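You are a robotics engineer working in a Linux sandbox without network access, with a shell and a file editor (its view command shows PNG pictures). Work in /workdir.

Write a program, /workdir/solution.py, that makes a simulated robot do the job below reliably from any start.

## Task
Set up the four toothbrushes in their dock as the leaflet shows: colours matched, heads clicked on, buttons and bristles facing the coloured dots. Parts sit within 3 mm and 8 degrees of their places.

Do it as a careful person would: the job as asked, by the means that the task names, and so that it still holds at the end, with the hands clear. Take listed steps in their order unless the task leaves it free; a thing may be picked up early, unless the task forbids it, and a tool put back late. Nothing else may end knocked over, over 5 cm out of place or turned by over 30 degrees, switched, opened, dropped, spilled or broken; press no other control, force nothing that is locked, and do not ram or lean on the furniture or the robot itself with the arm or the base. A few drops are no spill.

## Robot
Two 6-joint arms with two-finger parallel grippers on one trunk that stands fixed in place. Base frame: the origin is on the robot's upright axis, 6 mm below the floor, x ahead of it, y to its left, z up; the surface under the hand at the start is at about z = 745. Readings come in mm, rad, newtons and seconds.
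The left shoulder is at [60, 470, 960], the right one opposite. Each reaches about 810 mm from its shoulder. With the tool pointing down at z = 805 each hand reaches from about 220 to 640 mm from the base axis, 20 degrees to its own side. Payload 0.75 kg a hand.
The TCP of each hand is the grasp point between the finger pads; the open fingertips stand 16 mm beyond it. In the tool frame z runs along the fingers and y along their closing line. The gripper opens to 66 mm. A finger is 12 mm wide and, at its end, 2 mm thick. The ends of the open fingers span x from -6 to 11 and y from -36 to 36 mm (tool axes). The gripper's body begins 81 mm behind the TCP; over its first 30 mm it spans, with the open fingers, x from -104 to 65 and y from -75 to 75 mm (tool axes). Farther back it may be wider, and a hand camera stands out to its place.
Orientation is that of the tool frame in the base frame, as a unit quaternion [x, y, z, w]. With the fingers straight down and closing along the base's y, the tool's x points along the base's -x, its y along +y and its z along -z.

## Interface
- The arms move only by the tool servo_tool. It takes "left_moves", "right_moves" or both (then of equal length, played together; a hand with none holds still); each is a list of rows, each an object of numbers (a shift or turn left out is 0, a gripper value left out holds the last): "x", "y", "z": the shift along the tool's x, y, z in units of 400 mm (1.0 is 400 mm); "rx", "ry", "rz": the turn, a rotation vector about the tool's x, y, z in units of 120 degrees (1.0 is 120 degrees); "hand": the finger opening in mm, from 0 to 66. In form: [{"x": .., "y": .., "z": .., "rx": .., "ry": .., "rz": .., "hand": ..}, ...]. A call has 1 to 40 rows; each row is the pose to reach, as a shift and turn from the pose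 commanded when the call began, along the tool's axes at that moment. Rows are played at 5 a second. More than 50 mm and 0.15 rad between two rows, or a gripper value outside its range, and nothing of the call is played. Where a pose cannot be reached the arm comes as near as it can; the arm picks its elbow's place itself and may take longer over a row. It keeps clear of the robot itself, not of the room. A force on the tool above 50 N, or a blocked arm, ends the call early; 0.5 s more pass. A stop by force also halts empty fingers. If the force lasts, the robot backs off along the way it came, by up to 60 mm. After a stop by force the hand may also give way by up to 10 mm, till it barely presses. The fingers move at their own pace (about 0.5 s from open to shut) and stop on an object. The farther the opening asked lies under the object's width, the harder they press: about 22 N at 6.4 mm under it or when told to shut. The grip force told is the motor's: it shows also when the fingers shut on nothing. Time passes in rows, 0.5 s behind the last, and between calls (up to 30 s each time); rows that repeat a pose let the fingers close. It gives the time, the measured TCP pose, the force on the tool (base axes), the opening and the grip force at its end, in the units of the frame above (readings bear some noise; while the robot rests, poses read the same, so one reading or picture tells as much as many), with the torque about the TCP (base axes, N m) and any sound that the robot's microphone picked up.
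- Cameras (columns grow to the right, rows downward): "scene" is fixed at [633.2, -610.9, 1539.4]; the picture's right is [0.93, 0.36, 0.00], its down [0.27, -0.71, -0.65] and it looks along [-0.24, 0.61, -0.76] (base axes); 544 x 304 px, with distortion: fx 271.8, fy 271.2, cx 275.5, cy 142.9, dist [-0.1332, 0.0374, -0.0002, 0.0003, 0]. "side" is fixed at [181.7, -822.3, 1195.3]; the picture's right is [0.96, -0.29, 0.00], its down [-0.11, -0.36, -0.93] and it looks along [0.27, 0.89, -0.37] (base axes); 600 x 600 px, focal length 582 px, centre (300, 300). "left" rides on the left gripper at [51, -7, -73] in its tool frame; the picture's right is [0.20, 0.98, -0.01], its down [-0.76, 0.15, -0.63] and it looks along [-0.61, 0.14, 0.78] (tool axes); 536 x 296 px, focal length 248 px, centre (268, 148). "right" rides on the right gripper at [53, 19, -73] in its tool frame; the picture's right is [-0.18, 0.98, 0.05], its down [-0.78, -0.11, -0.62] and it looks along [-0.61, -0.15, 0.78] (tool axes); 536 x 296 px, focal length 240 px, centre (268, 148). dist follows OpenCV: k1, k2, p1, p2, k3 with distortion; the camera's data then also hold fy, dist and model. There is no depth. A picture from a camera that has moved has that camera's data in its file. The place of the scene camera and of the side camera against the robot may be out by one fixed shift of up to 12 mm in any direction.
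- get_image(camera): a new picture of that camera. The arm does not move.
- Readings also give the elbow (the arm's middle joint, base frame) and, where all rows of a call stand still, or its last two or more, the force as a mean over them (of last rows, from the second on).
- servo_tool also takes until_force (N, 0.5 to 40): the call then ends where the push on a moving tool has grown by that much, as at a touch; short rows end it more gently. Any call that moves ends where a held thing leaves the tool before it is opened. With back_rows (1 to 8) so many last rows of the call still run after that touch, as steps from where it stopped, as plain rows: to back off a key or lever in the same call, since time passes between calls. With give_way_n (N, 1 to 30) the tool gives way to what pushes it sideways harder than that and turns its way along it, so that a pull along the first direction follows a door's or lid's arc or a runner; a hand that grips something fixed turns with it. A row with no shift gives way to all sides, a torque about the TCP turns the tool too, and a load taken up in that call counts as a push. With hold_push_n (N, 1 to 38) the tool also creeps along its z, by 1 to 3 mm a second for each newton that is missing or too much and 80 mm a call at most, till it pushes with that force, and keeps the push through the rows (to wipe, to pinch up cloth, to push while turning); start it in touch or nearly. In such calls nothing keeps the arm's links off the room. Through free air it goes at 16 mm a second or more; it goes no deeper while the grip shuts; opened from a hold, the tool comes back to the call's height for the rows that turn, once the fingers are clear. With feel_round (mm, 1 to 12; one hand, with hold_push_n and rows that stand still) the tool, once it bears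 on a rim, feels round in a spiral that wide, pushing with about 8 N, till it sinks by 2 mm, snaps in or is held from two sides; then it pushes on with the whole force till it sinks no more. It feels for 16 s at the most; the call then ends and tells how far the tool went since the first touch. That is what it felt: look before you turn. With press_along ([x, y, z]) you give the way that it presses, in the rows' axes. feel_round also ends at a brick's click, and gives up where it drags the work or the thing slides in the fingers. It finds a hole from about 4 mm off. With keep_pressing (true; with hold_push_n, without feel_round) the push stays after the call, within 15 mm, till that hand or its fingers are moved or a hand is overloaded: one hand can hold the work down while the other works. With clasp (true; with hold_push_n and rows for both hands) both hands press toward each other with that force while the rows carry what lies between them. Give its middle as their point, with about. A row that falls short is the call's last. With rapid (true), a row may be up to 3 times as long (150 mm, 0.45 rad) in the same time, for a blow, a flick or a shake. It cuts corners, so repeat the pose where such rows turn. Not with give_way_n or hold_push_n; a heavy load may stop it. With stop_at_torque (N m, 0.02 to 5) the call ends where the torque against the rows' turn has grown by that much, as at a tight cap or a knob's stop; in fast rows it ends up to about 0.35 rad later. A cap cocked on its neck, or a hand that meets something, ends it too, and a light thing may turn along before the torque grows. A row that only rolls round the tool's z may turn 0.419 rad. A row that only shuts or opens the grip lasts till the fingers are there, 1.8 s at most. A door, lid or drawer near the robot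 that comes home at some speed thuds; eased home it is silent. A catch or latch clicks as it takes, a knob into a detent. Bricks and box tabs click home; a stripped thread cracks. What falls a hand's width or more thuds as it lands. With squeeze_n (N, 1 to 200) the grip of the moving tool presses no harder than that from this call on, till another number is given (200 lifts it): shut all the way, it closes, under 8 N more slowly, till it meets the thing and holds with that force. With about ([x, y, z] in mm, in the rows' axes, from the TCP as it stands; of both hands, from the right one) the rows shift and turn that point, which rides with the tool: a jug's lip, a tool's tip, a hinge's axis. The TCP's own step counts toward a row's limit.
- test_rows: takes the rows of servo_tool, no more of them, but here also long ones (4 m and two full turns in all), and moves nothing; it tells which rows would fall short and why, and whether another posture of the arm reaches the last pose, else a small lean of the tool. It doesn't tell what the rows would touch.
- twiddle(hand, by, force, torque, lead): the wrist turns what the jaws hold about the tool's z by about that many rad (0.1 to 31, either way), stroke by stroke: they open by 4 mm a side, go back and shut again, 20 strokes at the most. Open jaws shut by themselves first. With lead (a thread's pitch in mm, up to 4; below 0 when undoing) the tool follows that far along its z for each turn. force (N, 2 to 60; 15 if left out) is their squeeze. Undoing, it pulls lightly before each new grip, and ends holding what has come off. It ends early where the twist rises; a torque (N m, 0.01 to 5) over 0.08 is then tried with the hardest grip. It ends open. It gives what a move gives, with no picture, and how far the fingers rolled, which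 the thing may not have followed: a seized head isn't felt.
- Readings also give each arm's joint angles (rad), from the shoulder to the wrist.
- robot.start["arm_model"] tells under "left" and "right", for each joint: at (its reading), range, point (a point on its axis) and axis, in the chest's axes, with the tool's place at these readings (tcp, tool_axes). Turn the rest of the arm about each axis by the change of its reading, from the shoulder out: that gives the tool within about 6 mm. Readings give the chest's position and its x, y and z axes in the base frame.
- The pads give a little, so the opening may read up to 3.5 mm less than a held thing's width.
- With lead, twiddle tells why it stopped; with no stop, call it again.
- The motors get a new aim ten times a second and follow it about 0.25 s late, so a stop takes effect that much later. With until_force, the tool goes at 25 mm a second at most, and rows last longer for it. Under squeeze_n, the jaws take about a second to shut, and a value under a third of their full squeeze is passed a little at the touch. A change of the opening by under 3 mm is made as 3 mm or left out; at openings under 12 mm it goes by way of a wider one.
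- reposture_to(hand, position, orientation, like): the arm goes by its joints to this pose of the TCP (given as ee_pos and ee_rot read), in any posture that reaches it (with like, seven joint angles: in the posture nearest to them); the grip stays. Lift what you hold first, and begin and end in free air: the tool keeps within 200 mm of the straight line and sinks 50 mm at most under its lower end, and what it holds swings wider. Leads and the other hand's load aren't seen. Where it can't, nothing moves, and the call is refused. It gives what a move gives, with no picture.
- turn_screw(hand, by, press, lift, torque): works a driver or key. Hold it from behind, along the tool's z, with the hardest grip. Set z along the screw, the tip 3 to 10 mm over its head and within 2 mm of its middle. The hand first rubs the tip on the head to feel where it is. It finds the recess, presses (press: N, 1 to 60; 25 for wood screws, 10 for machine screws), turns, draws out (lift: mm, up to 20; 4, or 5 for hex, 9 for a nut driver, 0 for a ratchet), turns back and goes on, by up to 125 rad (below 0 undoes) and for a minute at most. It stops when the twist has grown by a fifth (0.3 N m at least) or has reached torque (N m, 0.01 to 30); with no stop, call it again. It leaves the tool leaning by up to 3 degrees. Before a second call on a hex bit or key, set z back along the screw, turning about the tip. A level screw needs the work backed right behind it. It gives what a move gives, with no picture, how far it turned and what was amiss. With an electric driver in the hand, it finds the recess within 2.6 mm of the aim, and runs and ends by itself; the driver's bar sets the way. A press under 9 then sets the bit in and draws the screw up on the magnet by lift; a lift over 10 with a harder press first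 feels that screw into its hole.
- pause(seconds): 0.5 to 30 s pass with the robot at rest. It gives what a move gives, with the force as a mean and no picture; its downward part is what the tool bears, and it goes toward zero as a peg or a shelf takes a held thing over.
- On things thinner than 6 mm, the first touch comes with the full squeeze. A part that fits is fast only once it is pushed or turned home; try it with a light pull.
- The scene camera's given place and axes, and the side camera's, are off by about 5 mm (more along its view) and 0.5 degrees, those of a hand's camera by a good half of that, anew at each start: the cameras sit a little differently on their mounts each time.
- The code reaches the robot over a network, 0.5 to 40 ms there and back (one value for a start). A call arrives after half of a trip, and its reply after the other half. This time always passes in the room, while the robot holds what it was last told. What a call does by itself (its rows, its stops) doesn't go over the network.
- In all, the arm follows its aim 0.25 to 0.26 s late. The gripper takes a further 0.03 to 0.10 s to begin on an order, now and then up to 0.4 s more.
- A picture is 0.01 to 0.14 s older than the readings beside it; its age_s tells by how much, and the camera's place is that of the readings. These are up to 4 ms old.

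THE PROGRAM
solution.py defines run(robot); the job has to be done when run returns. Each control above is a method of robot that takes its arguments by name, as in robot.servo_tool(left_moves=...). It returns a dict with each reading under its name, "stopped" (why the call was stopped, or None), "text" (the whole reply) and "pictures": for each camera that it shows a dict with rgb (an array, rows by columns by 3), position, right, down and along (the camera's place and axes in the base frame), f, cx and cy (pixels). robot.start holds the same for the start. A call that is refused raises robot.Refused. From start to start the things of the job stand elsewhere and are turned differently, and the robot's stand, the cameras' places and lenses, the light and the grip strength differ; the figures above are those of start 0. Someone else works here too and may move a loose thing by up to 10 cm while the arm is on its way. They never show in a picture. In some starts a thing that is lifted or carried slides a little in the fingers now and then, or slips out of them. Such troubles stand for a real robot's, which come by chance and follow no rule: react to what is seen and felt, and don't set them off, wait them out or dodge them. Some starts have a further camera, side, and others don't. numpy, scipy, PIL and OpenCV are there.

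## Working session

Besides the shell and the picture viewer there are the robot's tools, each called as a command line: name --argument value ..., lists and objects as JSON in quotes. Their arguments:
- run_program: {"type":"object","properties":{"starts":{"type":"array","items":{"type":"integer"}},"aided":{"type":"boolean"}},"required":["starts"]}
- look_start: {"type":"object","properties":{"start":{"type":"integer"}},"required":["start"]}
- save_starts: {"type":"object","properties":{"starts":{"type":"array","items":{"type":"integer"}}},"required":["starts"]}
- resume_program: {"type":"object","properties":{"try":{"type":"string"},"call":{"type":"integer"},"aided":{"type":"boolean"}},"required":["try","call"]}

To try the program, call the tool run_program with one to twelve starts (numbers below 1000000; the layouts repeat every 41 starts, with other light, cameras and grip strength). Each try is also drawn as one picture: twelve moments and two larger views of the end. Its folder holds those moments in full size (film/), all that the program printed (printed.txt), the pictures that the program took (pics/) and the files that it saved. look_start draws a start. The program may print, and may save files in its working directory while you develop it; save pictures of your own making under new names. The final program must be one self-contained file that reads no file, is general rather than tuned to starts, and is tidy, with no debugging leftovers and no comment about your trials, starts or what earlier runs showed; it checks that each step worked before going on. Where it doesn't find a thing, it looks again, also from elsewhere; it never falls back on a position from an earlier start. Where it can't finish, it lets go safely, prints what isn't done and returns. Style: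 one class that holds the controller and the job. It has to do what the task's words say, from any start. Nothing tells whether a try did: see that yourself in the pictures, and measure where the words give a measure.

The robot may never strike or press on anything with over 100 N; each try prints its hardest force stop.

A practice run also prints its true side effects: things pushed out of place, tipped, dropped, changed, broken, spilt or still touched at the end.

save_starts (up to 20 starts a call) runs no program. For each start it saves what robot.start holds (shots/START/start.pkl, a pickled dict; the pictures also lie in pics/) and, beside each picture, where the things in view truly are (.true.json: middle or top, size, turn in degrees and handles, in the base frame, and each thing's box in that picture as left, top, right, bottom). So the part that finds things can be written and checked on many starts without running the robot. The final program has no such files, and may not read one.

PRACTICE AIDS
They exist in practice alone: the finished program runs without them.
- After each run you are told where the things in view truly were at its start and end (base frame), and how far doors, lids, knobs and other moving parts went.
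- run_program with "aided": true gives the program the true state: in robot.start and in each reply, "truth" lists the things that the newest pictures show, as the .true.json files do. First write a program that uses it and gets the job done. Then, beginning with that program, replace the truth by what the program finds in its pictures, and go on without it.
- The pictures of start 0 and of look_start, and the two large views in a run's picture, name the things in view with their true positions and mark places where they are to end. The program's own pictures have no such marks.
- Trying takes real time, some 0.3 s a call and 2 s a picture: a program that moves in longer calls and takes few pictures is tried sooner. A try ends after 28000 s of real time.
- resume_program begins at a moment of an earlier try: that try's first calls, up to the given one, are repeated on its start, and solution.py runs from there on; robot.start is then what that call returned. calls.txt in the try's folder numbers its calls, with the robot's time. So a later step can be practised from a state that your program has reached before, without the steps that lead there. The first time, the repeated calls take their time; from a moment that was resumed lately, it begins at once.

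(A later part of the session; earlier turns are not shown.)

```bash
cd /workdir && cat src/p1.py src/p1b.py src/p1c.py
```

```text
"""Sets up four toothbrushes in their dock: first the handles, then the marker rings, then the heads.

The hand cameras follow the outlines of the parts. One Kalman filter holds the errors of both arms, the
height of the table, the size of the set and the pose of every part. Poses are 4 x 4 matrices in the base
frame, moved up so that the table top is at z = 0. A part's z is its axis and its front faces along its -y.
"""
from itertools import permutations, product
from types import SimpleNamespace

import cv2
import numpy as np
from numpy.linalg import inv, norm
from scipy.sparse.csgraph import dijkstra
from scipy.spatial import ConvexHull
from scipy.spatial.transform import Rotation

DEG = np.pi / 180

# The arms.
SIDE = {"left": -1.0, "right": 1.0}
OTHER = {"left": "right", "right": "left"}
SHOULDER = {"left": (60.0, 470.0, 960.0), "right": (60.0, -470.0, 960.0)}
UPPER_ARM, UPPER_ARM_BEND, FOREARM, HAND_LENGTH = 305.853, 0.19595, 300.0, 199.7
JOINT_LOW = np.array([-2.0, -1.5, 0.4, -2.3, 0.2, -2.97])
JOINT_HIGH = np.array([2.0, 1.21, 2.95, 2.3, 2.15, 2.97])
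STIFFNESS = np.array([43.0, 230.0, 430.0, 80.0, 85.0, 10.0]) * 1000  # N mm / rad

# The filter's state: per arm its joint zeros, base and camera mount; the table; the size; six numbers a thing.
ARM_DOUBT = np.r_[np.array([0.8, 0.6, 0.6, 2.6, 1.5, 2.8]) * DEG, 4, 4, 4, 0.4 * DEG, 0.4 * DEG, 0,
                  3, 3, 3.5, 0.3 * DEG, 0.3 * DEG, 0.3 * DEG]
ARM_SLOT = {"left": 0, "right": 18}
TABLE, SIZE, FIRST_THING = 36, 37, 38

# Colours, as logarithms of red / green and blue / green against white.
PINK, BLUE, GREEN, PURPLE, WHITE, WOOD, DARK, PLAIN = range(8)
COLOUR_NAMES = ("pink", "blue", "green", "purple")
HUES = np.array([[0.34, 0.14], [-0.41, 0.43], [-0.51, -0.44], [0.27, 0.55]])
BRISTLE_HUE = np.array([-0.38, 0.19])

# The parts at size 1. A profile lists (radius, height, colour of the stretch up to the next point).
DOCK_HALF, DOCK_TOP, PITCH = np.array([138.0, 40.0]), 30.0, 66.0
HOLE_Y, HOLE_RADIUS, HOLE_FLOOR, DOT_Y, DOT_RADIUS = 8.0, 14.2, 11.0, -24.0, 8.0
RING_SEAT, HEAD_SEAT, SHAFT_TOP = 124.0, 133.0, 154.0
PANEL_HALF, PANEL_Y, PANEL_Z, BUTTON_Z, BUTTON_RADIUS = 5.4, -14.3, (41.0, 97.0), 85.0, 4.2
BRUSH_Z, HOLDER_TOP, PEG_TOP = 68.3, 8.5, 24.5
PROFILES = {
    "handle": np.array([(0, 0, PINK), (12, 0, PINK), (13.5, 2, PINK), (13.5, 100, PINK), (12.9, 114, PINK),
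                        (9.5, 124, PINK), (5.5, 124, WHITE), (5.5, 131.8, WHITE), (4.4, 133, WHITE),
                        (2, 133, PLAIN), (2, 152.8, PLAIN), (1.2, 154, PLAIN), (0, 154, PLAIN)]),
    "ring": np.array([(6.6, 0, PINK), (8.6, 0, PINK), (9.2, 0.6, PINK), (9.2, 8.1, PINK), (8.6, 8.7, PINK),
                      (6.6, 8.7, PINK), (6.05, 8, PINK), (6.05, 0.7, PINK), (6.6, 0, PINK)]),
    "head": np.array([(0, 0, WHITE), (6.3, 0, WHITE), (7.12, 1, WHITE), (7.12, 10, WHITE), (7.02, 23, WHITE),
                      (4.05, 41, WHITE), (3.4, 64, WHITE), (0, 64, WHITE)]),
    "brush": np.array([(0, -4, WHITE), (5, -4, WHITE), (6.65, -2, WHITE), (6.65, 2.2, WHITE), (6.05, 2.2, BLUE),
                       (6.05, 10.5, BLUE), (4.9, 11.9, BLUE), (3, 11.9, WHITE), (0, 11.9, WHITE)]),
}
RADIUS = {kind: profile[:, 0].max() for kind, profile in PROFILES.items()}
HEIGHT = {"dock": DOCK_TOP, "handle": SHAFT_TOP, "ring": 8.7, "head": 75.0}
EXTENT = {"dock": 146.0, "handle": 80.0, "ring": 12.0, "head": 41.0}


def shift(x=0.0, y=0.0, z=0.0):
    offset = np.stack(np.broadcast_arrays(x, y, z), -1)
    pose = np.tile(np.eye(4), offset.shape[:-1] + (1, 1))
    pose[..., :3, 3] = offset
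    return pose


def turn(axis, angle):
    i, j = {"x": (1, 2), "y": (2, 0), "z": (0, 1)}[axis]
    pose = np.tile(np.eye(4), np.shape(angle) + (1, 1))
    pose[..., i, i] = pose[..., j, j] = np.cos(angle)
    pose[..., j, i] = np.sin(angle)
    pose[..., i, j] = -np.sin(angle)
    return pose


def twist(six):
    """The pose that a shift and a rotation vector describe."""
    six = np.array(six, float)
    pose = shift(six[..., 0], six[..., 1], six[..., 2])
    pose[..., :3, :3] = Rotation.from_rotvec(six[..., 3:]).as_matrix()
    return pose


def untwist(pose):
    return np.concatenate([pose[..., :3, 3], Rotation.from_matrix(pose[..., :3, :3]).as_rotvec()], -1)


def carry(pose, points):
    return np.asarray(points) @ np.swapaxes(pose[..., :3, :3], -1, -2) + pose[..., None, :3, 3]


def yaw_of(pose):
    return np.arctan2(pose[1, 0] - pose[0, 1], pose[0, 0] + pose[1, 1])


def lean_of(pose):
    return np.arccos(np.clip(pose[2, 2], -1, 1))


def hanging(heading, lean):
    """A tool that points down, with its camera looking toward the heading and its fingers leaning that way."""
    return turn("z", heading) @ turn("y", np.pi - lean)


def links(hand, q):
    """The frames of the six joints and of the tool, seen from the shoulder."""
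    side = SIDE[hand]
    frames = [turn("z", side * q[..., 0])]
    for step in (turn("y", q[..., 1] + UPPER_ARM_BEND), shift(z=UPPER_ARM) @ turn("y", q[..., 2] - UPPER_ARM_BEND),
                 shift(z=FOREARM) @ turn("z", side * q[..., 3]), turn("y", q[..., 4]),
                 turn("z", side * q[..., 5]), shift(z=HAND_LENGTH)):
        frames.append(frames[-1] @ step)
    return frames


def solve_arm(hand, pose):
    """The joint angles for tool poses seen from the shoulder; out of reach, they are outside the joints' range."""
    side = SIDE[hand]
    x, y, z = np.moveaxis(pose[..., :3, 3] - HAND_LENGTH * pose[..., :3, 2], -1, 0)
    waist = np.arctan2(y, x)
    elbow = np.arccos(np.clip((x * x + y * y + z * z - UPPER_ARM ** 2 - FOREARM ** 2)
                              / (2 * UPPER_ARM * FOREARM), -1, 1))
    upper = np.arctan2(np.hypot(x, y), z) - np.arctan2(FOREARM * np.sin(elbow), UPPER_ARM + FOREARM * np.cos(elbow))
    wrist = turn("y", -upper - elbow) @ turn("z", -waist) @ pose
    return np.stack([side * waist, upper - UPPER_ARM_BEND, elbow + UPPER_ARM_BEND,
                     side * np.arctan2(wrist[..., 1, 2], wrist[..., 0, 2]), np.arccos(np.clip(wrist[..., 2, 2], -1, 1)),
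                     side * np.arctan2(wrist[..., 2, 1], -wrist[..., 2, 0])], -1)


def joint_room(q):
    return np.minimum(q - JOINT_LOW, JOINT_HIGH - q).min(-1)


def solid(corners):
    """A convex body: its corners and its faces as rows (outward normal, offset)."""
    corners = np.array(list(corners), float)
    return SimpleNamespace(corners=corners, faces=np.unique(ConvexHull(corners).equations.round(5), axis=0))


def fingers(opening):
    return [solid((x, side * (opening / 2 + y), z) for back, z in ((0, 16), (68, -52), (68, -81))
                  for x in (-1.7 - 0.357 * back, 8.1 + 0.205 * back) for y in (0.1 * back, 2.35 + 0.427 * back))
            for side in (-1, 1)]


# Rail, back plate, camera, bracket and wrist, in the tool frame.
HAND_BODY = [solid(product(*box)) for box in (
    ((-26, 23), (-70, 70), (-110, -81)), ((-34, 31), (-70, 70), (-120, -107)), ((20, 66), (-18, 30), (-100, -79)),
    ((-108, -25), (-28, 28), (-150, -90)), ((-38, 38), (-42, 42), (-225, -110)))]
BRUSH_FRAME = shift(z=BRUSH_Z) @ turn("x", np.pi / 2)


def edge_rows(points, along, outward, colour):
    """Outline samples as rows: point, direction of the edge, direction away from the colour, colour."""
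    return np.hstack([points, np.broadcast_to(along, points.shape), np.broadcast_to(outward, points.shape),
                      np.full((len(points), 1), colour)])


def carry_rows(pose, rows):
    return np.hstack([carry(pose, rows[:, :3]), rows[:, 3:6] @ pose[:3, :3].T, rows[:, 6:9] @ pose[:3, :3].T,
                      rows[:, 9:]])


def line_rows(start, end, outward, colour, count):
    along = np.subtract(end, start)
    return edge_rows(start + np.outer((np.arange(count) + 1) / (count + 1), along), along, outward, colour)


def spokes(count):
    angle = np.arange(count) * 2 * np.pi / count
    return np.stack([np.cos(angle), np.sin(angle), 0 * angle], 1)


def circle_rows(pose, radius, colour, count=20):
    out = spokes(count)
    return carry_rows(pose, edge_rows(radius * out, np.cross([0, 0, 1], out), out, colour))


def turned_rows(profile, eye):
    """The silhouette and the colour borders of a turned shape."""
    up, rows = np.array([0, 0, 1.0]), []
    steps = np.diff(profile[:, :2], axis=0)
    lengths = norm(steps, axis=1)
    steps = steps / lengths[:, None]
    for i, ((radius, height, colour), (dr, dz), length) in enumerate(zip(profile, steps, lengths)):
        if length > 3 and dz > 0:
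            cosine = (radius + dr / dz * (eye[2] - height)) / max(np.hypot(*eye[:2]), 1e-6)
            for side in (-1, 1) if abs(cosine) < 1 else ():
                out = turn("z", np.arctan2(eye[1], eye[0]) + side * np.arccos(cosine))[:3, 0]
                start = radius * out + height * up
                rows.append(line_rows(start, start + length * (dr * out + dz * up), dz * out - dr * up, colour,
                                      int(2 + length / 2.5)))
        if radius > 0:
            out = spokes(int(12 + 3 * radius))
            points = radius * out + height * up
            before, after = (((eye - points) * (b * out - a * up)).sum(1) > 0 for a, b in (steps[i - 1], steps[i]))
            former = profile[:-1][i - 1, 2]
            convex = steps[i - 1, 0] * dz > steps[i - 1, 1] * dr
            for keep, (a, b), shade in ((before & np.where(after, former != colour, convex), steps[i - 1], former),
                                        (after & ~before & convex, -steps[i], colour)):
                rows.append(edge_rows(points, np.cross(up, out), a * out + b * up, shade)[keep])
    return np.vstack(rows)


def outline(thing, eye):
    """The edges of a thing that face the eye, in the thing's own frame."""
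    if thing.kind == "fingers":
        y = thing.opening / 2
        one = np.vstack([line_rows((-2.06, y + 0.1, 15), (-12.41, y + 3, -14), (-1, -1, 0), DARK, 20),
                         line_rows((-1.7, y, 16), (8.1, y, 16), (0, -1, 1), DARK, 8),
                         line_rows((8.51, y + 3.2, 14), (13.23, y + 13.03, -9), (1, 1, 1), DARK, 20)])
        return np.vstack([one, carry_rows(np.diag([1.0, -1, 1, 1]), one)])
    if thing.kind == "dock":
        (x, y), rows = DOCK_HALF, []
        for side in (-1, 1):
            rows += [line_rows((-x, side * y, DOCK_TOP), (x, side * y, DOCK_TOP), (0, side, 0), WHITE, 40),
                     line_rows((side * x, -y, DOCK_TOP), (side * x, y, DOCK_TOP), (side, 0, 0), WHITE, 12)]
        for place, colour in enumerate(thing.order):
            x = (place - 1.5) * PITCH
            rows += [circle_rows(shift(x, HOLE_Y, DOCK_TOP), HOLE_RADIUS, PLAIN, 24),
                     circle_rows(shift(x, DOT_Y, DOCK_TOP), DOT_RADIUS, colour, 16)]
        return np.vstack(rows)
    rows = [turned_rows(PROFILES[thing.kind], eye)]
    if thing.kind == "head":
        rows.append(carry_rows(BRUSH_FRAME, turned_rows(PROFILES["brush"], carry(inv(BRUSH_FRAME), [eye])[0])))
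    else:
        rows[0][rows[0][:, 9] == PINK, 9] = thing.colour
    if thing.kind == "handle":
        _, y, z = rows[0][:, :3].T
        rows[0] = rows[0][(y > 0.55 * PANEL_Y) | (z < PANEL_Z[0] - 12) | (z > PANEL_Z[1] + 4)]
        if eye[1] < PANEL_Y - 0.3 * norm(eye - (0, 0, BUTTON_Z)):
            rows.append(circle_rows(shift(0, PANEL_Y, BUTTON_Z) @ turn("x", np.pi / 2), BUTTON_RADIUS, PLAIN))
        for x in (-PANEL_HALF, PANEL_HALF):
            flank_seen = (eye[0] - x) * x > 0
            y = -np.sqrt(RADIUS["handle"] ** 2 - x * x) if flank_seen else PANEL_Y
            if (eye[:2] - (x, y)) @ (x, y) > 0.4 * np.hypot(x, y) * norm(eye[:2] - (x, y)):
                rows.append(line_rows((x, y, PANEL_Z[0]), (x, y, PANEL_Z[1]), (x, -y * flank_seen, 0), WHITE, 16))
    return np.vstack(rows)


def within(kind, points, grow):
    """Which points, given in a thing's frame, lie inside it once it has grown by so much."""
    x, y, z = np.moveaxis(points, -1, 0)
    if kind == "dock":
        return (abs(x) < DOCK_HALF[0] + grow) & (abs(y) < DOCK_HALF[1] + grow) & (z < DOCK_TOP + grow)
    radii, heights = PROFILES[kind][:, :2].T
    radius = np.hypot(x, y)
    inside = (z > heights.min() - grow) & (z < heights.max() + grow)
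    if kind == "ring":
        return inside & (radius < radii.max() + grow) & (radius > radii.min() - grow)
    inside &= radius < np.interp(z - grow, heights[1:-1], radii[1:-1]) + grow
    if kind == "head":
        inside |= within("brush", carry(inv(BRUSH_FRAME), points), grow)
    if kind == "handle":
        inside |= (abs(x) < PANEL_HALF + grow) & (y > PANEL_Y - grow) & (y < 0) & (z > PANEL_Z[0]) & (z < PANEL_Z[1])
    return inside


def crosses(body, eye, points, grow):
    """Which of the lines from the eye to the points pass through a convex body."""
    start = body.faces[:, :3] @ eye + body.faces[:, 3] - grow
    slope = (points - eye) @ body.faces[:, :3].T + 1e-9
    cut = -start / slope
    return np.where(slope < 0, cut, 0).max(1, initial=0) < np.where(slope > 0, cut, 1).min(1, initial=1)


def project(view, points):
    """Pixels of points that are given in the camera's frame."""
    return points[..., :2] / np.maximum(points[..., 2:], 1.0) * view.focal + view.centre


def pixel_rays(view, pixels):
    return np.c_[(pixels - view.centre) / view.focal, np.ones(len(pixels))]


def in_frame(view, pixels, border=3):
    return ((pixels > border) & (pixels < np.array(view.rgb.shape[1::-1]) - 1 - border)).all(-1)


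def lookup(image, pixels, *layer):
    column = np.clip(pixels[..., 0] + 0.5, 0, image.shape[1] - 1).astype(int)
    row = np.clip(pixels[..., 1] + 0.5, 0, image.shape[0] - 1).astype(int)
    return image[(row, column) + layer]


def chroma(rgb):
    level = np.log(np.asarray(rgb, np.float32) + 6)
    return level[..., ::2] - level[..., 1:2]


def colour_layers(rgb, palette):
    """How much each pixel looks like each colour, from 0 to 255. In the shade, the table's colour tints things."""
    hue = 1.55 * cv2.GaussianBlur(chroma(rgb), (0, 0), 0.7) - 0.55 * cv2.GaussianBlur(chroma(rgb), (0, 0), 3)
    layers = np.zeros(rgb.shape[:2] + (PLAIN + 1,), np.float32)
    bristles = palette[WHITE] + BRISTLE_HUE * norm(palette[:WHITE] - palette[WHITE]) / norm(HUES)
    for colour, middle in [*enumerate(palette), (BLUE, bristles)]:
        for tint in {WOOD: (0, 0.4), WHITE: (0, 0.3)}.get(colour, (0, 0.3, 0.6)):
            away = hue - np.float32(middle + tint * (palette[WOOD] - palette[WHITE]))
            layers[..., colour] = np.maximum(layers[..., colour], (away[..., 0] ** 2 + away[..., 1] ** 2 + 0.004) ** -2)
    layers /= layers.sum(2, keepdims=True)
    brightness = cv2.GaussianBlur(rgb, (0, 0), 0.7).max(2)
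    layers[..., DARK] = np.clip(2.2 - 3 * (brightness / np.percentile(brightness, 75)), 0, 1)
    layers[..., WHITE] *= 1 - layers[..., DARK]
    return (255 * layers).astype(np.uint8)


def find_edges(view, pixels, normals, reach):
    """How far along each normal the nearest strong edge lies, and whether there is one."""
    steps = np.arange(-reach - 1, reach + 1.01, 0.5)
    spots = (pixels[:, None] + normals[:, None] * steps[:, None]).astype(np.float32)
    light = cv2.remap(view.light, spots[..., 0], spots[..., 1], cv2.INTER_CUBIC, borderMode=cv2.BORDER_REPLICATE)
    level = np.maximum(light.mean(1, keepdims=True), 0) + 0.02
    slope = norm((light[:, 2:] - light[:, :-2]) / level, axis=2)
    before, middle, after = slope[:, :-2], slope[:, 1:-1], slope[:, 2:]
    merit = middle * (middle >= before) * (middle >= after) / (1 + (steps[2:-2] / reach) ** 2)
    best = np.arange(len(pixels)), merit.argmax(1)
    between = 0.25 * (before[best] - after[best]) / np.minimum((before - 2 * middle + after)[best], -1e-6)
    return steps[2:-2][best[1]] + np.clip(between, -0.25, 0.25), merit[best] > 0.06


def find_dot_rows(view, camera):
    """Rows of four coloured dots that are spaced as on the dock and have holes beside them."""
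    smooth = cv2.GaussianBlur(view.rgb, (0, 0), 0.7)
    ground = cv2.morphologyEx(smooth, cv2.MORPH_CLOSE, cv2.getStructuringElement(cv2.MORPH_ELLIPSE, (19, 19)))
    hue = chroma(smooth)
    contrast = norm(hue - chroma(ground), axis=2)
    _, _, stats, middles = cv2.connectedComponentsWithStats((contrast > 0.14).astype(np.uint8))
    dots = []
    for (_, _, width, height, area), pixel in zip(stats[1:], middles[1:]):
        if 5 < area < 400 and area > 0.5 * width * height:
            around = lookup(hue, pixel + spokes(12)[:, :2] * (width / 2 + 2, height / 2 + 2))
            white, own = np.median(around, axis=0), lookup(hue, pixel)
            match = HUES @ (own - white) / norm(HUES, axis=1)
            ray = camera[:3, :3] @ pixel_rays(view, pixel[None])[0]
            if match.max() > max(0.15, 0.9 * norm(own - white)) and np.median(norm(around - white, axis=1)) < 0.1:
                dots.append(SimpleNamespace(pixel=pixel, white=white, hue=own - white,
                                            place=camera[:2, 3] + ray[:2] * (DOCK_TOP - camera[2, 3]) / ray[2]))
    rows = []
    for first, last in permutations(dots, 2):
        step = (last.place - first.place) / 3
        if not 0.75 * PITCH < norm(step) < 1.3 * PITCH:
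            continue
        row = [min(dots, key=lambda dot: norm(dot.place - first.place - i * step)) for i in range(4)]
        angles = np.array([np.arctan2(dot.hue[1], dot.hue[0]) for dot in row])
        order = np.array([PINK, PURPLE, BLUE, GREEN])[np.argsort(np.argsort((angles + 1) % (2 * np.pi)))]
        if any(norm(dot.place - first.place - i * step) > 6
               or dot.hue @ HUES[order[i]] < 0.9 * norm(dot.hue) * norm(HUES[order[i]]) for i, dot in enumerate(row)):
            continue
        pose = shift(*(first.place + last.place) / 2) @ turn("z", np.arctan2(step[1], step[0])) @ shift(y=-DOT_Y)
        spots = list(product(np.arange(-3, 4) * norm(step) / 2, (HOLE_Y - 7, HOLE_Y, HOLE_Y + 7), [DOCK_TOP]))
        level = lookup(smooth, project(view, carry(inv(camera) @ pose, spots))).max(1).reshape(7, 3)
        if (np.median(level[::2], axis=0) < 0.9 * np.median(level[1::2])).all():
            rows.append(SimpleNamespace(view=view, dots=dict(zip(order.tolist(), row)), pose=pose))
    return rows


NUDGES = twist(np.vstack([np.zeros(6), 1e-5 * np.eye(6)]))
EDGE_NOISE = 0.5  # pixels


def spread_about(point, millimetres, degrees):
    """The covariance of a pose that may shift, and turn about a point, by so much."""
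    lever = np.eye(6)
    lever[:3, 3:] = np.cross(np.eye(3), point)
    return lever @ np.diag(np.r_[np.ones(3) * millimetres, np.full(3, DEG) * degrees] ** 2) @ lever.T


def standing(millimetres, degrees, height=0.0):
    """The covariance of an upright thing's pose."""
    return np.diag(np.square([millimetres, millimetres, height, 0, 0, degrees * DEG]))


def skin(thing):
    """Samples of a part's surface: points, outward normals that are as long as each sample's area, and colours."""
    rows = []
    for kind, frame in [(thing.kind, np.eye(4))] + [("brush", BRUSH_FRAME)] * (thing.kind == "head"):
        for start, end in zip(PROFILES[kind], PROFILES[kind][1:]):
            dr, dz, _ = end - start
            count = int(np.ceil((np.hypot(dr, dz) - 1.9) / 12))
            for radius, height, _ in np.linspace(start, end, 2 * count + 1)[1::2] if start[2] != PLAIN else ():
                area = (dz * spokes(6) - (0, 0, dr)) * radius / count * (3 if kind == "brush" else 1)
                rows.append(carry_rows(frame, edge_rows(radius * spokes(6) + (0, 0, height), 0, area,
                                                        thing.colour if start[2] == PINK else start[2])))
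    rows = np.vstack(rows)
    return rows[:, :3], rows[:, 6:9], rows[:, 9].astype(int)


# The middle of each part's coloured piece.
COLOUR_MIDDLE = {"handle": (0, 0, 60), "ring": (0, 0, 4.35), "head": (0, -7, BRUSH_Z)}


# Handling: how wide the fingers open for a part, how high they take it and how deep it goes into its seat.
OPENING = {"handle": 46.0, "ring": 30.0, "head": 29.0}
TIP_HEIGHT = {"handle": 99.0, "ring": 1.6, "head": 17.5}
DEPTH = {"handle": DOCK_TOP - HOLE_FLOOR, "ring": SHAFT_TOP - RING_SEAT, "head": SHAFT_TOP - HEAD_SEAT}

# The joints trail their command by weight and by friction (rad): a fixed share, and one per 400 mm of reach.
SAG = np.array([[0, -4, -7, 0, 0, 0], [0, -22, 0, 0, 0, 0]]) / 1000
FRICTION = np.array([[2.5, 8.5, 7, 3, 3, 4], [0, 12, 0, 0, 0, 0]]) / 1000
ROW_UNITS = {"x": 400, "y": 400, "z": 400, "rx": 120 * DEG, "ry": 120 * DEG, "rz": 120 * DEG}

# Tool poses of the right hand (x, y, z, heading and lean); the left hand mirrors them.
PARKED = (290, -470, 345, 0, 0)
SURVEY = [(330, -200, 320, 50, 0), (250, -170, 320, 0, 0), (440, -160, 320, 0, 0), (450, -200, 320, -80, -5),
          (280, -450, 300, 5, 10), (330, -400, 260, 60, 25), (450, -520, 320, 85, -5), (510, -330, 320, 140, -10),
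          (490, -250, 300, 95, 0), (420, -70, 320, 70, 15)]
CAMERA_AT, CAMERA_AIM = np.array([52.0, 5.0, -73.0]), np.array([-0.63, -0.03, 0.78])

# For keeping clear of them, things are made of beads: rows of (x, y, z, radius).
BEADS = {
    "dock": np.array(list(product(np.linspace(-124, 124, 14), (-26, -9, 9, 26), [14], [18]))),
    "handle": np.array([(0, 0, z, 14.3) for z in range(10, 111, 10)] + [(0, 0, 117, 11), (0, 0, 128, 6)]
                       + [(0, 0, z, 2.5) for z in range(136, 153, 4)]),
    "ring": np.c_[4.4 * spokes(6) + (0, 0, 4.35), np.full(6, 5.0)],
    "head": np.array([(0, 0, z, 0.3 + np.interp(z, (23, 41, 64), (7, 4, 3.4))) for z in range(6, 61, 6)]
                     + [(0, -1, BRUSH_Z, 6.7), (0, -6.5, BRUSH_Z, 6.5)]),
    "board": np.c_[np.vstack([20 * spokes(8), np.zeros(3)]) - (0, 0, HOLDER_TOP), np.full(9, 14.0)],
    "hand": np.array([(0, 0, -5, 42), (0, 0, -45, 62), (0, 0, -98, 85), (-75, 0, -110, 52), (0, 0, -180, 58)]),
    "stand": np.array(list(product((30, 90, 146), range(-600, 601, 30), [799], [40]))
                      + [(60, y, z, radius) for y in (-470, 470) for z, radius in ((870, 90), (960, 70))]),
}


def carry_beads(pose, beads):
    points = carry(pose, beads[:, :3])
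    return np.concatenate([points, np.broadcast_to(beads[:, 3:], points.shape[:-1] + (1,))], -1)


def bead_gaps(first, second):
    """For each set of beads in first, the gap to the nearest of the second."""
    squares = (first[..., :3] ** 2).sum(-1)[..., None] + (second[:, :3] ** 2).sum(1) - 2 * first[..., :3] @ second[:, :3].T
    return (np.sqrt(abs(squares)) - first[..., 3:] - second[:, 3]).min((1, 2), initial=99)


def body_gaps(poses, bodies, beads):
    """For each pose of some convex bodies, the gap to the nearest bead."""
    local = carry(inv(poses), beads[:, :3])
    gaps = np.full(local.shape[:2], 99.0)
    for body in bodies:
        middle = body.corners.mean(0)
        near = ((local - middle) ** 2).sum(2) < (norm(body.corners - middle, axis=1).max() + 45 + beads[:, 3]) ** 2
        gaps[near] = np.minimum(gaps[near], (local[near] @ body.faces[:, :3].T + body.faces[:, 3]).max(1))
    return (gaps - beads[:, 3] * (gaps < 99)).min(1, initial=99)


def lowest(poses, bodies):
    return (poses[..., 2, :3] @ np.vstack([body.corners for body in bodies]).T).min(-1) + poses[..., 2, 3]


def mirrored(hand, x, y, z, heading, lean):
    return shift(x, y * SIDE[hand], z) @ hanging(heading * SIDE[hand] * DEG, lean * DEG)


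def ease(count):
    return (1 - np.cos(np.linspace(0, np.pi, count + 1)[1:, None])) / 2
```

```bash
cd /workdir && cat src/p2.py src/p2b.py
```

```text
class Setback(Exception):
    """A step didn't work out."""


class ToothbrushJob:
    def __init__(self, robot):
        self.robot = robot
        self.reading = robot.start
        self.things = []
        self.dock = self.add_thing("dock")
        self.handles = [self.add_thing("handle", colour) for colour in range(4)]
        self.rings = [self.add_thing("ring", colour) for colour in range(4)]
        self.heads = [self.add_thing("head", BLUE) for _ in range(4)]
        spare = np.zeros(6 * len(self.things))
        self.state = np.r_[0 * ARM_DOUBT, 0 * ARM_DOUBT, 742.0, 1.0, spare]
        self.doubt = np.diag(np.r_[ARM_DOUBT, ARM_DOUBT, 8.0, 0.06, spare] ** 2)
        self.palette = {}
        self.scenery = self.board = np.zeros((0, 4))
        self.spots = np.zeros((0, 3))
        self.command = {}
        self.trim = {hand: np.zeros((2, 6)) for hand in SIDE}
        self.surveys = 0
        self.random = np.random.default_rng(0)

    def add_thing(self, kind, colour=None):
        first = FIRST_THING + 6 * len(self.things)
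        name = f"{COLOUR_NAMES[colour]} {kind}" if kind in ("handle", "ring") else kind
        self.things.append(SimpleNamespace(slot=slice(first, first + 6), kind=kind, colour=colour, name=name,
                                           parent=None, rest=None, misses=0))
        return self.things[-1]

    # ---- What is known: poses as functions of the filter's state (or of a batch of states) ----

    @property
    def size(self):
        return self.state[SIZE]

    def read_pose(self, hand):
        return twist([*self.reading[hand + "_ee_pos"], *Rotation.from_quat(self.reading[hand + "_ee_rot"]).as_rotvec()])

    def joints(self, hand):
        """The joint readings, refined by the finer reading of the tool's place."""
        q = np.delete(self.reading[hand + "_joint angles"], 2)
        places = links(hand, q + np.vstack([np.zeros(6), 1e-5 * np.eye(6)]))[-1][:, :3, 3] + SHOULDER[hand]
        rates = (places[1:] - places[0]) / 1e-5
        return q + rates @ np.linalg.solve(rates.T @ rates + 1e4 * np.eye(3), self.reading[hand + "_ee_pos"] - places[0])

    def opening(self, hand):
        return self.reading[hand + "_gripper_width"]

    def shoulder(self, hand, state):
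        x, y, z = SHOULDER[hand]
        return shift(x, y, z - state[..., TABLE]) @ twist(state[..., ARM_SLOT[hand] + 6:ARM_SLOT[hand] + 12])

    def tool(self, hand, q=None, state=None):
        """Where the tool truly is when the joints read q."""
        state = self.state if state is None else state
        q = self.joints(hand) if q is None else q
        return self.shoulder(hand, state) @ links(hand, q + state[..., ARM_SLOT[hand]:ARM_SLOT[hand] + 6])[-1]

    def joints_for(self, hand, pose):
        """What the joints must read for the tool to be truly at a pose."""
        zeros = self.state[ARM_SLOT[hand]:ARM_SLOT[hand] + 6]
        return solve_arm(hand, inv(self.shoulder(hand, self.state)) @ pose) - zeros

    def camera(self, view, state=None):
        state = self.state if state is None else state
        error = twist(state[..., ARM_SLOT[view.hand] + 12:ARM_SLOT[view.hand] + 18])
        return self.tool(view.hand, view.q, state) @ view.mount @ error

    def pose(self, thing, state=None):
        """A thing's pose; it rides on its parent, which is a hand, another thing or nothing."""
        state = self.state if state is None else state
        if thing is None:
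            return np.eye(4)
        if isinstance(thing, str):
            return self.tool(thing, state=state)
        return self.pose(thing.parent, state) @ thing.rest @ twist(state[..., thing.slot])

    def assume(self, thing, parent, rest, doubt):
        """Starts a thing's estimate afresh."""
        thing.parent, thing.rest = parent, rest
        self.state[thing.slot] = 0
        self.doubt[thing.slot] = self.doubt[:, thing.slot] = 0
        self.doubt[thing.slot, thing.slot] = doubt

    def known(self):
        return [thing for thing in self.things if thing.rest is not None]

    def nudged_states(self):
        """The state, followed by copies with one number each raised by 1e-5."""
        return self.state + np.vstack([0 * self.state, 1e-5 * np.eye(len(self.state))])

    def absorb(self, sight):
        """Updates the filter with a measurement in information form."""
        pull = sight.pull - sight.weight @ sight.rates @ (self.state - sight.state)
        link = self.doubt @ sight.rates.T
        gain = link @ inv(np.eye(len(pull)) + sight.weight @ sight.rates @ link)
        self.state = self.state + gain @ pull
        self.doubt = self.doubt - gain @ sight.weight @ link.T
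        self.doubt = (self.doubt + self.doubt.T) / 2

    # ---- Following things in pictures ----

    def snap(self, hand):
        picture = self.robot.get_image(camera=hand)["pictures"][hand]
        place = np.eye(4)
        place[:3] = np.transpose([picture[key] for key in ("right", "down", "along", "position")])
        q, rgb = self.joints(hand), np.ascontiguousarray(picture["rgb"], np.uint8)
        mount = inv(shift(*SHOULDER[hand]) @ links(hand, q)[-1]) @ twist(untwist(place))
        return SimpleNamespace(hand=hand, q=q, mount=mount, opening=self.opening(hand), rgb=rgb,
                               other_q=self.joints(OTHER[hand]), other_opening=self.opening(OTHER[hand]),
                               light=(rgb / np.float32(255)) ** 2.2, focal=picture["f"],
                               centre=np.array([picture["cx"], picture["cy"]]) - 0.5,
                               layers=colour_layers(rgb, self.palette[hand]) if hand in self.palette else None)

    def hidden_by_things(self, eye, points, own=None):
        hidden = np.zeros(len(points), bool)
        for thing in self.known():
            local = carry(inv(self.pose(thing)), np.vstack([eye, points])) / self.size
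            rays = local[0] - local[1:]
            rays /= norm(rays, axis=1, keepdims=True)
            to_middle = (0, 0, HEIGHT[thing.kind] / 2) - local[1:]
            nearest = (to_middle * rays).sum(1)
            half = np.sqrt(np.maximum(EXTENT[thing.kind] ** 2 - (to_middle ** 2).sum(1) + nearest ** 2, 0))
            near = (half > 0) & (nearest + half > 0)
            if near.any():
                start, end = np.maximum(nearest - half, 0)[near, None], (nearest + half)[near, None]
                steps = start + (end - start) * np.linspace(0, 1, 40) ** (2 if thing is own else 1.3)
                spots = local[1:][near, None] + steps[..., None] * rays[near, None]
                hidden[near] |= within(thing.kind, spots, -0.5 if thing is own else 1.0).any(1)
        return hidden

    def hidden_by_hand(self, hand, q, opening, eye, points, grow, whole=False):
        local = carry(inv(self.tool(hand, q)), np.vstack([eye, points]))
        return np.any([crosses(body, local[0], local[1:], grow) for body in fingers(opening) + HAND_BODY * whole], 0)

    def hidden_by_hands(self, view, points):
        eye = self.camera(view)[:3, 3]
        return (self.hidden_by_hand(view.hand, view.q, view.opening, eye, points, 0.8)
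                | self.hidden_by_hand(OTHER[view.hand], view.other_q, view.other_opening, eye, points, 2.5, True))

    def seen_outline(self, view, thing, relative):
        """The part of a thing's outline that a picture should show if it has this pose in the camera's frame."""
        rows = outline(thing, inv(relative)[:3, 3])
        points = carry(relative, rows[:, :3])
        rows = rows[in_frame(view, project(view, points)) & (points[:, 2] > 25)]
        if thing.kind == "fingers" or not len(rows):
            return rows
        points = carry(self.pose(thing), self.size * np.vstack([inv(relative)[:3, 3], rows[:, :3]]))
        hidden = self.hidden_by_things(points[0], points[1:], thing)
        hidden |= self.hidden_by_hands(view, carry(self.camera(view), self.size * carry(relative, rows[:, :3])))
        return rows[~hidden]

    @staticmethod
    def draw_rows(view, rows, relative):
        """Pixels, outward normals and the pixels' rates of change with the thing's pose."""
        pixels = project(view, carry(relative @ NUDGES, rows[:, :3]))
        along, outward = (project(view, carry(relative, rows[:, :3] + 1e-3 * rows[:, i:i + 3])) - pixels[0]
                          for i in (3, 6))
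        normals = along[:, ::-1] * (1, -1) / (norm(along, axis=1, keepdims=True) + 1e-12)
        normals *= np.where((normals * outward).sum(1, keepdims=True) < 0, -1, 1)
        return pixels[0], normals, np.moveaxis(pixels[1:] - pixels[0], 0, -1) / 1e-5

    def search(self, view, rows, relative, doubt):
        """The change of pose, within the doubt, that best puts the right colours inside the outline."""
        rows = rows[rows[:, 9] != PLAIN]
        rows = rows[::1 + len(rows) // 110]
        if len(rows) < 8:
            return np.zeros(6)
        pixels, normals, rates = self.draw_rows(view, rows, relative)
        colours = rows[:, 9].astype(int)
        root = np.linalg.cholesky(doubt)
        _, spread, ways = np.linalg.svd(np.einsum("ni,nij->nj", normals, rates) @ root / np.sqrt(len(rows)), False)
        best, span = np.zeros(6), np.full(6, 3.2)
        while (span * spread).max() > 1.5:
            step = 1.0
            while np.prod(2 * np.round(span * spread / step) + 1) > 4000:
                step *= 1.15
            counts = np.round(span * spread / step).astype(int)
            axes = [np.linspace(-1, 1, 2 * n + 1) * s * (n > 0) for n, s in zip(counts, span)]
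            tries = best + np.stack(np.meshgrid(*axes), -1).reshape(-1, 6)
            moved = pixels + np.tensordot(tries @ ways @ root.T, rates, (1, 2))
            inner, outer = (lookup(view.layers, moved + side * (0.5 + step) * normals, colours).mean(1) / 255
                            for side in (-1, 1))
            best = tries[np.argmax(inner - outer - 0.006 * (tries ** 2).sum(1))]
            span = span / np.maximum(counts, 1.2)
        return root @ ways.T @ best

    def measure(self, view, thing, slack=0.0):
        """Fits a thing's outline to a picture. Gives None where too little of it is in view."""
        states = self.nudged_states()
        if thing.kind == "fingers":
            relatives = inv(self.camera(view, states)) @ self.tool(view.hand, view.q, states)
        else:
            relatives = inv(self.camera(view, states)) @ self.pose(thing, states)
            relatives[:, :3, 3] /= states[:, SIZE, None]
        relative = relatives[0]
        rows = self.seen_outline(view, thing, relative)
        if len(rows) < 20:
            return None
        state_rates = untwist(inv(relative) @ relatives[1:]).T / 1e-5
        middle = rows[:, :3].mean(0)
        ray = inv(relative)[:3, 3] - middle
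        floor = spread_about(middle, 0.05 + 0.0008 * norm(ray), 0.1 if thing.kind == "dock" else (0.4, 0.4, 1.2))
        floor[:3, :3] += np.outer(ray, ray) * (0.001 + 0.0006 * norm(ray) / rows[:, :3].std(0).max()) ** 2
        doubt = state_rates @ self.doubt @ state_rates.T + floor + slack
        starts = [np.zeros(6), self.search(view, rows, relative, doubt)]
        sights = [self.fit_edges(view, thing, relative, doubt, start) for start in starts[:1 + starts[1].any()]]
        sight = max(filter(None, sights), key=lambda sight: sight.fit + 0.2 * sight.contrast, default=None)
        if sight:
            soften = inv(np.eye(6) + sight.weight @ floor)
            sight.weight, sight.pull = soften @ sight.weight, soften @ sight.pull
            sight.rates, sight.state = state_rates, self.state.copy()
        return sight

    def fit_edges(self, view, thing, relative, doubt, change):
        """Refines a change of pose till the outline lies on the picture's edges, and judges the match."""
        for i, reach in enumerate((3.5, 2.5, 2, 1.5, 1.5)):
            if i in (0, 3):
                rows = self.seen_outline(view, thing, relative @ twist(change))
                if len(rows) < 20:
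                    return None
            pixels, normals, rates = self.draw_rows(view, rows, relative @ twist(change))
            rates = np.einsum("ni,nij->nj", normals, rates)
            gaps, found = find_edges(view, pixels, normals, reach)
            wanted = gaps + rates @ change
            for _ in range(3):
                trust = found / (1 + (4 * gaps / reach) ** 2) / EDGE_NOISE ** 2
                weight, pull = rates.T @ (trust[:, None] * rates), rates.T @ (trust * wanted)
                change = np.linalg.solve(weight + inv(doubt), pull)
                gaps = wanted - rates @ change
        coloured = rows[:, 9] < (WHITE if (rows[:, 9] < WHITE).sum() > 8 else PLAIN)
        inner, outer = (lookup(view.layers, pixels + side * normals, rows[:, 9].astype(int))[coloured].sum()
                        / (255 * max(coloured.sum(), 1)) for side in (-1.2, 2.5))
        fit, large = np.mean(found & (abs(gaps) < 0.6)), len(rows) > 60 and np.ptp(pixels, axis=0).max() > 35
        return SimpleNamespace(weight=weight, pull=pull, fit=fit, contrast=inner - outer,
                               merit=(fit - 0.3) * (min(inner, 0.6) - outer), gone=fit < 0.6 and inner - outer < 0.05,
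                               change=change, pixels=pixels, gaps=gaps, found=found, rows=rows, normals=normals, relative=relative @ twist(change),  # DEV
                               good=bool(fit > 0.5 and inner - outer > 0.15 or large and fit > 0.7))

    # ---- Finding things ----

    def calibrate(self, views):
        """Finds the dock and learns each camera's colours and each arm's errors from it."""
        rows = [row for view in views for row in find_dot_rows(view, self.camera(view))]
        groups = [[row for row in rows if norm(row.pose[:2, 3] - seed.pose[:2, 3]) < 60] for seed in rows]
        rows = max(groups, key=len, default=[])
        if {row.view.hand for row in rows} != set(SIDE):
            return False
        for hand in SIDE:
            own = [row.dots for row in rows if row.view.hand == hand]
            white = np.median([dot.white for dots in own for dot in dots.values()], axis=0)
            hues = [max((dots[colour].hue for dots in own), key=norm) for colour in range(4)]
            wood = np.median([chroma(view.rgb[:150:4, 180:360:4]) for view in views if view.hand == hand], (0, 1, 2))
            self.palette[hand] = np.vstack([white + hues, white, wood])
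        for view in views:
            view.layers = colour_layers(view.rgb, self.palette[view.hand])

        self.dock.order = list(rows[0].dots)
        self.assume(self.dock, None, rows[0].pose, standing(60, 20))
        start = self.state.copy(), self.doubt.copy()

        def restart(sights):
            self.state, self.doubt = start[0].copy(), start[1].copy()
            for sight in sights:
                self.absorb(sight)

        def good_sights(thing):
            for view in views:
                sight = self.measure(view, thing or SimpleNamespace(kind="fingers", opening=view.opening))
                if sight and sight.good:
                    yield sight

        for _ in range(3):
            restart([self.measure_dots(row) for row in rows])
        for thing in (None, self.dock):
            for sight in good_sights(thing):
                self.absorb(sight)
        restart([*good_sights(None), *good_sights(self.dock)])
        return True

    def measure_dots(self, row):
        states = self.nudged_states()
        dots = states[:, SIZE, None, None] * [((place - 1.5) * PITCH, DOT_Y, DOCK_TOP) for place in range(4)]
        pixels = project(row.view, carry(inv(self.camera(row.view, states)) @ self.pose(self.dock, states), dots))
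        pixels = pixels.reshape(-1, 8)
        seen = np.ravel([row.dots[colour].pixel for colour in self.dock.order])
        return SimpleNamespace(rates=(pixels[1:] - pixels[0]).T / 1e-5, weight=np.eye(8) / 4,
                               pull=(seen - pixels[0]) / 4, state=self.state.copy())

    def colour_map(self, views, height, step=3.0):
        """A grid of places at one height, and how well the pictures agree that each has each colour."""
        places = np.stack(np.meshgrid(np.arange(120, 960, step), np.arange(-720, 720, step), [height]), -1)[:, :, 0]
        total, count = np.zeros(places.shape[:2] + (DARK,), np.float32), np.full(places.shape[:2], 0.7, np.float32)
        for view in views:
            camera = self.camera(view)
            grid = np.moveaxis(np.mgrid[:view.rgb.shape[0]:4, :view.rgb.shape[1]:4][::-1], 0, -1)
            far = carry(camera, 200 * pixel_rays(view, grid.reshape(-1, 2)))
            free = ~self.hidden_by_hand(view.hand, view.q, view.opening, camera[:3, 3], far, 1.5)
            points = cv2.transform(np.float32(places), inv(camera)[:3])
            pixels, depth = np.float32(project(view, points)), points[..., 2]
            trust = cv2.remap(np.float32(free.reshape(grid.shape[:2])), pixels / 4, None, cv2.INTER_NEAREST)
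            trust *= (depth > 30) * (depth < 700) * (400 / np.maximum(depth, 330)) ** 2
            total += trust[..., None] * cv2.remap(view.layers[..., :DARK], pixels, None, cv2.INTER_NEAREST)
            count += trust
        return places, total / (255 * count[..., None])

    def likeness(self, views, thing, poses):
        """How well the colours in the pictures agree with a part at each of these poses."""
        points, areas, colours = skin(thing)
        total, count = np.zeros(len(poses)), np.full(len(poses), 1e-6)
        for view in views:
            camera = self.camera(view)
            middle = carry(poses[0], [self.size * np.array(COLOUR_MIDDLE[thing.kind])])
            if self.hidden_by_hand(view.hand, view.q, view.opening, camera[:3, 3], middle, 4)[0]:
                continue
            relative = inv(camera) @ poses
            spots = carry(relative, self.size * points)
            pixels = project(view, spots)
            facing = -(areas @ np.swapaxes(relative[:, :3, :3], 1, 2) * spots).sum(2) / (spots ** 2).sum(2)
            trust = np.maximum(facing, 0) * in_frame(view, pixels)
            total += (trust * lookup(view.layers, pixels, colours)).sum(1) / 255
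            count += trust.sum(1)
        return total / count

    def guesses(self, views, thing, floor, lying):
        """Poses in which a part may stand or lie on a surface of this height."""
        middle = self.size * np.array(COLOUR_MIDDLE[thing.kind])
        height = floor + (self.size * RADIUS[thing.kind] if lying else middle[2])
        levels = (floor + 25, floor + 110 * self.size) if thing.kind == "handle" and not lying else (height + 2,)
        maps = [self.colour_map(views, level) for level in levels]
        places, votes = maps[0][0], np.min([votes[..., thing.colour] for _, votes in maps], axis=0)
        width = 2.6 if thing.kind == "handle" else 1.6
        votes = cv2.GaussianBlur(votes, (0, 0), width) - cv2.GaussianBlur(votes, (0, 0), 3.5 * width)
        peaks = (votes == cv2.dilate(votes, np.ones((7, 7)))) & (votes > 0.08) & (places[..., 0] < 830)
        places = places[peaks][np.argsort(-votes[peaks])]
        for other in self.known():
            places = places[~within(other.kind, carry(inv(self.pose(other)), places) / self.size, 3)]
        random = np.random.default_rng(0)
        for x, y, _ in places[:5]:
            tries = np.array(list(product([x], [y], np.arange(0, 360, 15) * DEG, np.arange(8 if lying else 1) * 45 * DEG,
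                                          (-40, -20, 0, 20, 40) if lying and thing.kind == "handle" else [0])))
            for spread in (1, 0.6, 0.3, 0.15):
                x, y, yaw, roll, along = tries.T
                poses = turn("z", yaw) @ turn("y", lying * np.pi / 2) @ turn("z", roll) @ shift(z=along) @ shift(*-middle)
                poses = shift(x, y) @ poses
                poses[:, 2, 3] = height if lying else floor
                scores = self.likeness(views, thing, poses)
                steps = random.normal(size=(150, 5)) * spread * (2.5, 2.5, (6 if lying else 14) * DEG, 0.4 * lying, 6 * lying)
                tries = tries[scores.argmax()] + np.vstack([np.zeros(5), steps])
            if scores.max() > 0.3:
                yield poses[scores.argmax()]

    def panel_turn(self, views, handle):
        """How far round a handle its white panel is from where it is thought to be, and how plainly it shows."""
        pose, out = self.pose(handle), spokes(120) @ turn("z", np.pi / 2)[:3, :3]
        points = carry(pose, self.size * np.vstack([-PANEL_Y * out + (0, 0, z) for z in (52, 58, 64, 70, 75, 79, 93)]))
        total, count = np.zeros(len(out)), np.full(len(out), 1.0)
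        for view in views:
            camera = self.camera(view)
            rays = camera[:3, 3] - points
            facing = (rays.reshape(-1, len(out), 3) * (out @ pose[:3, :3].T)).sum(2).ravel() / norm(rays, axis=1)
            pixels = project(view, carry(inv(camera), points))
            trust = np.maximum(facing - 0.1, 0) * in_frame(view, pixels) * (300 / norm(rays, axis=1)) ** 2
            trust *= ~(self.hidden_by_things(camera[:3, 3], points, handle) | self.hidden_by_hands(view, points))
            if trust.any():
                level = lookup(view.rgb, pixels).min(1) + 5.0
                pale = np.clip(4 * np.log(level / np.percentile(level[trust > 0], 30)), 0, 1)
                total += (trust * (pale * lookup(view.layers, pixels, WHITE) / 255 - 0.2)).reshape(-1, len(out)).sum(0)
                count += trust.reshape(-1, len(out)).sum(0)
        votes = np.mean([np.roll(total / count, step) for step in range(-7, 8)], axis=0)
        return (votes.argmax() * 3 * DEG + np.pi) % (2 * np.pi) - np.pi, votes.max()

    def adopt(self, views, thing, pose):
        """Takes a part to be at about this pose, refines that and tells how well the pictures bear it out."""
        self.assume(thing, None, pose, standing(1.5, 10 * (thing.kind != "ring"), 0.5 * (pose[2, 3] > 1))
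                    if lean_of(pose) < 0.1 else spread_about((0, 0, HEIGHT[thing.kind] / 2), 2, (4, 4, 15)))
        if thing.kind == "handle":
            thing.rest = pose @ turn("z", self.panel_turn(views, thing)[0])
        sights = [sight for sight in (self.measure(view, thing) for view in views) if sight]
        good = [sight for sight in sights if sight.good]
        for sight in good:
            self.absorb(sight)
        return sum(sight.merit for sight in good) / (len(sights) + 2)

    def locate(self, views, thing, postures):
        """Looks for a part in several pictures, in postures given as (height of the surface, lying)."""
        thing.rest, merits = None, []
        for pose in [pose for floor, lying in postures for pose in self.guesses(views, thing, floor * self.size, lying)]:
            before = self.state.copy(), self.doubt.copy()
            merits.append((self.adopt(views, thing, pose), self.pose(thing)))
            (self.state, self.doubt), thing.rest = before, None
        merit, pose = max(merits, key=lambda found: found[0], default=(0, None))
        self.note("locate", thing.name, [(round(m, 3), p[:3, 3].round().tolist()) for m, p in merits])  # DEV
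        if merit > 0.04:
            self.adopt(views, thing, pose)
        return thing.rest is not None

    def find_leaflet(self, views):
        """The pose of the middle of the leaflet's lower edge: where the table ends at a long white band."""
        places, votes = self.colour_map(views, 0, 6.0)
        votes = votes[..., WHITE] - votes[..., WOOD]
        votes[within("dock", carry(inv(self.pose(self.dock)), places) / self.size, 25)] = -0.5
        best = []
        for yaw in np.arange(-135, -44, 3) * DEG:
            x, y, _ = np.moveaxis(carry(turn("z", -yaw), places[:91, :91] - places[45, 45]), -1, 0)
            kernel = np.where((abs(x) < 200) & (y > 0), 1.0, -1.0) * ((abs(x) < 250) & (abs(y) < 36))
            scores = cv2.filter2D(votes, -1, kernel / abs(kernel).sum()) * (places[..., 0] > 450)
            best.append((scores.max(), shift(*places.reshape(-1, 3)[scores.argmax()]) @ turn("z", yaw)))
        return max(best, key=lambda found: found[0])[1]

    def note(self, *words):  # DEV
        pass  # DEV
```

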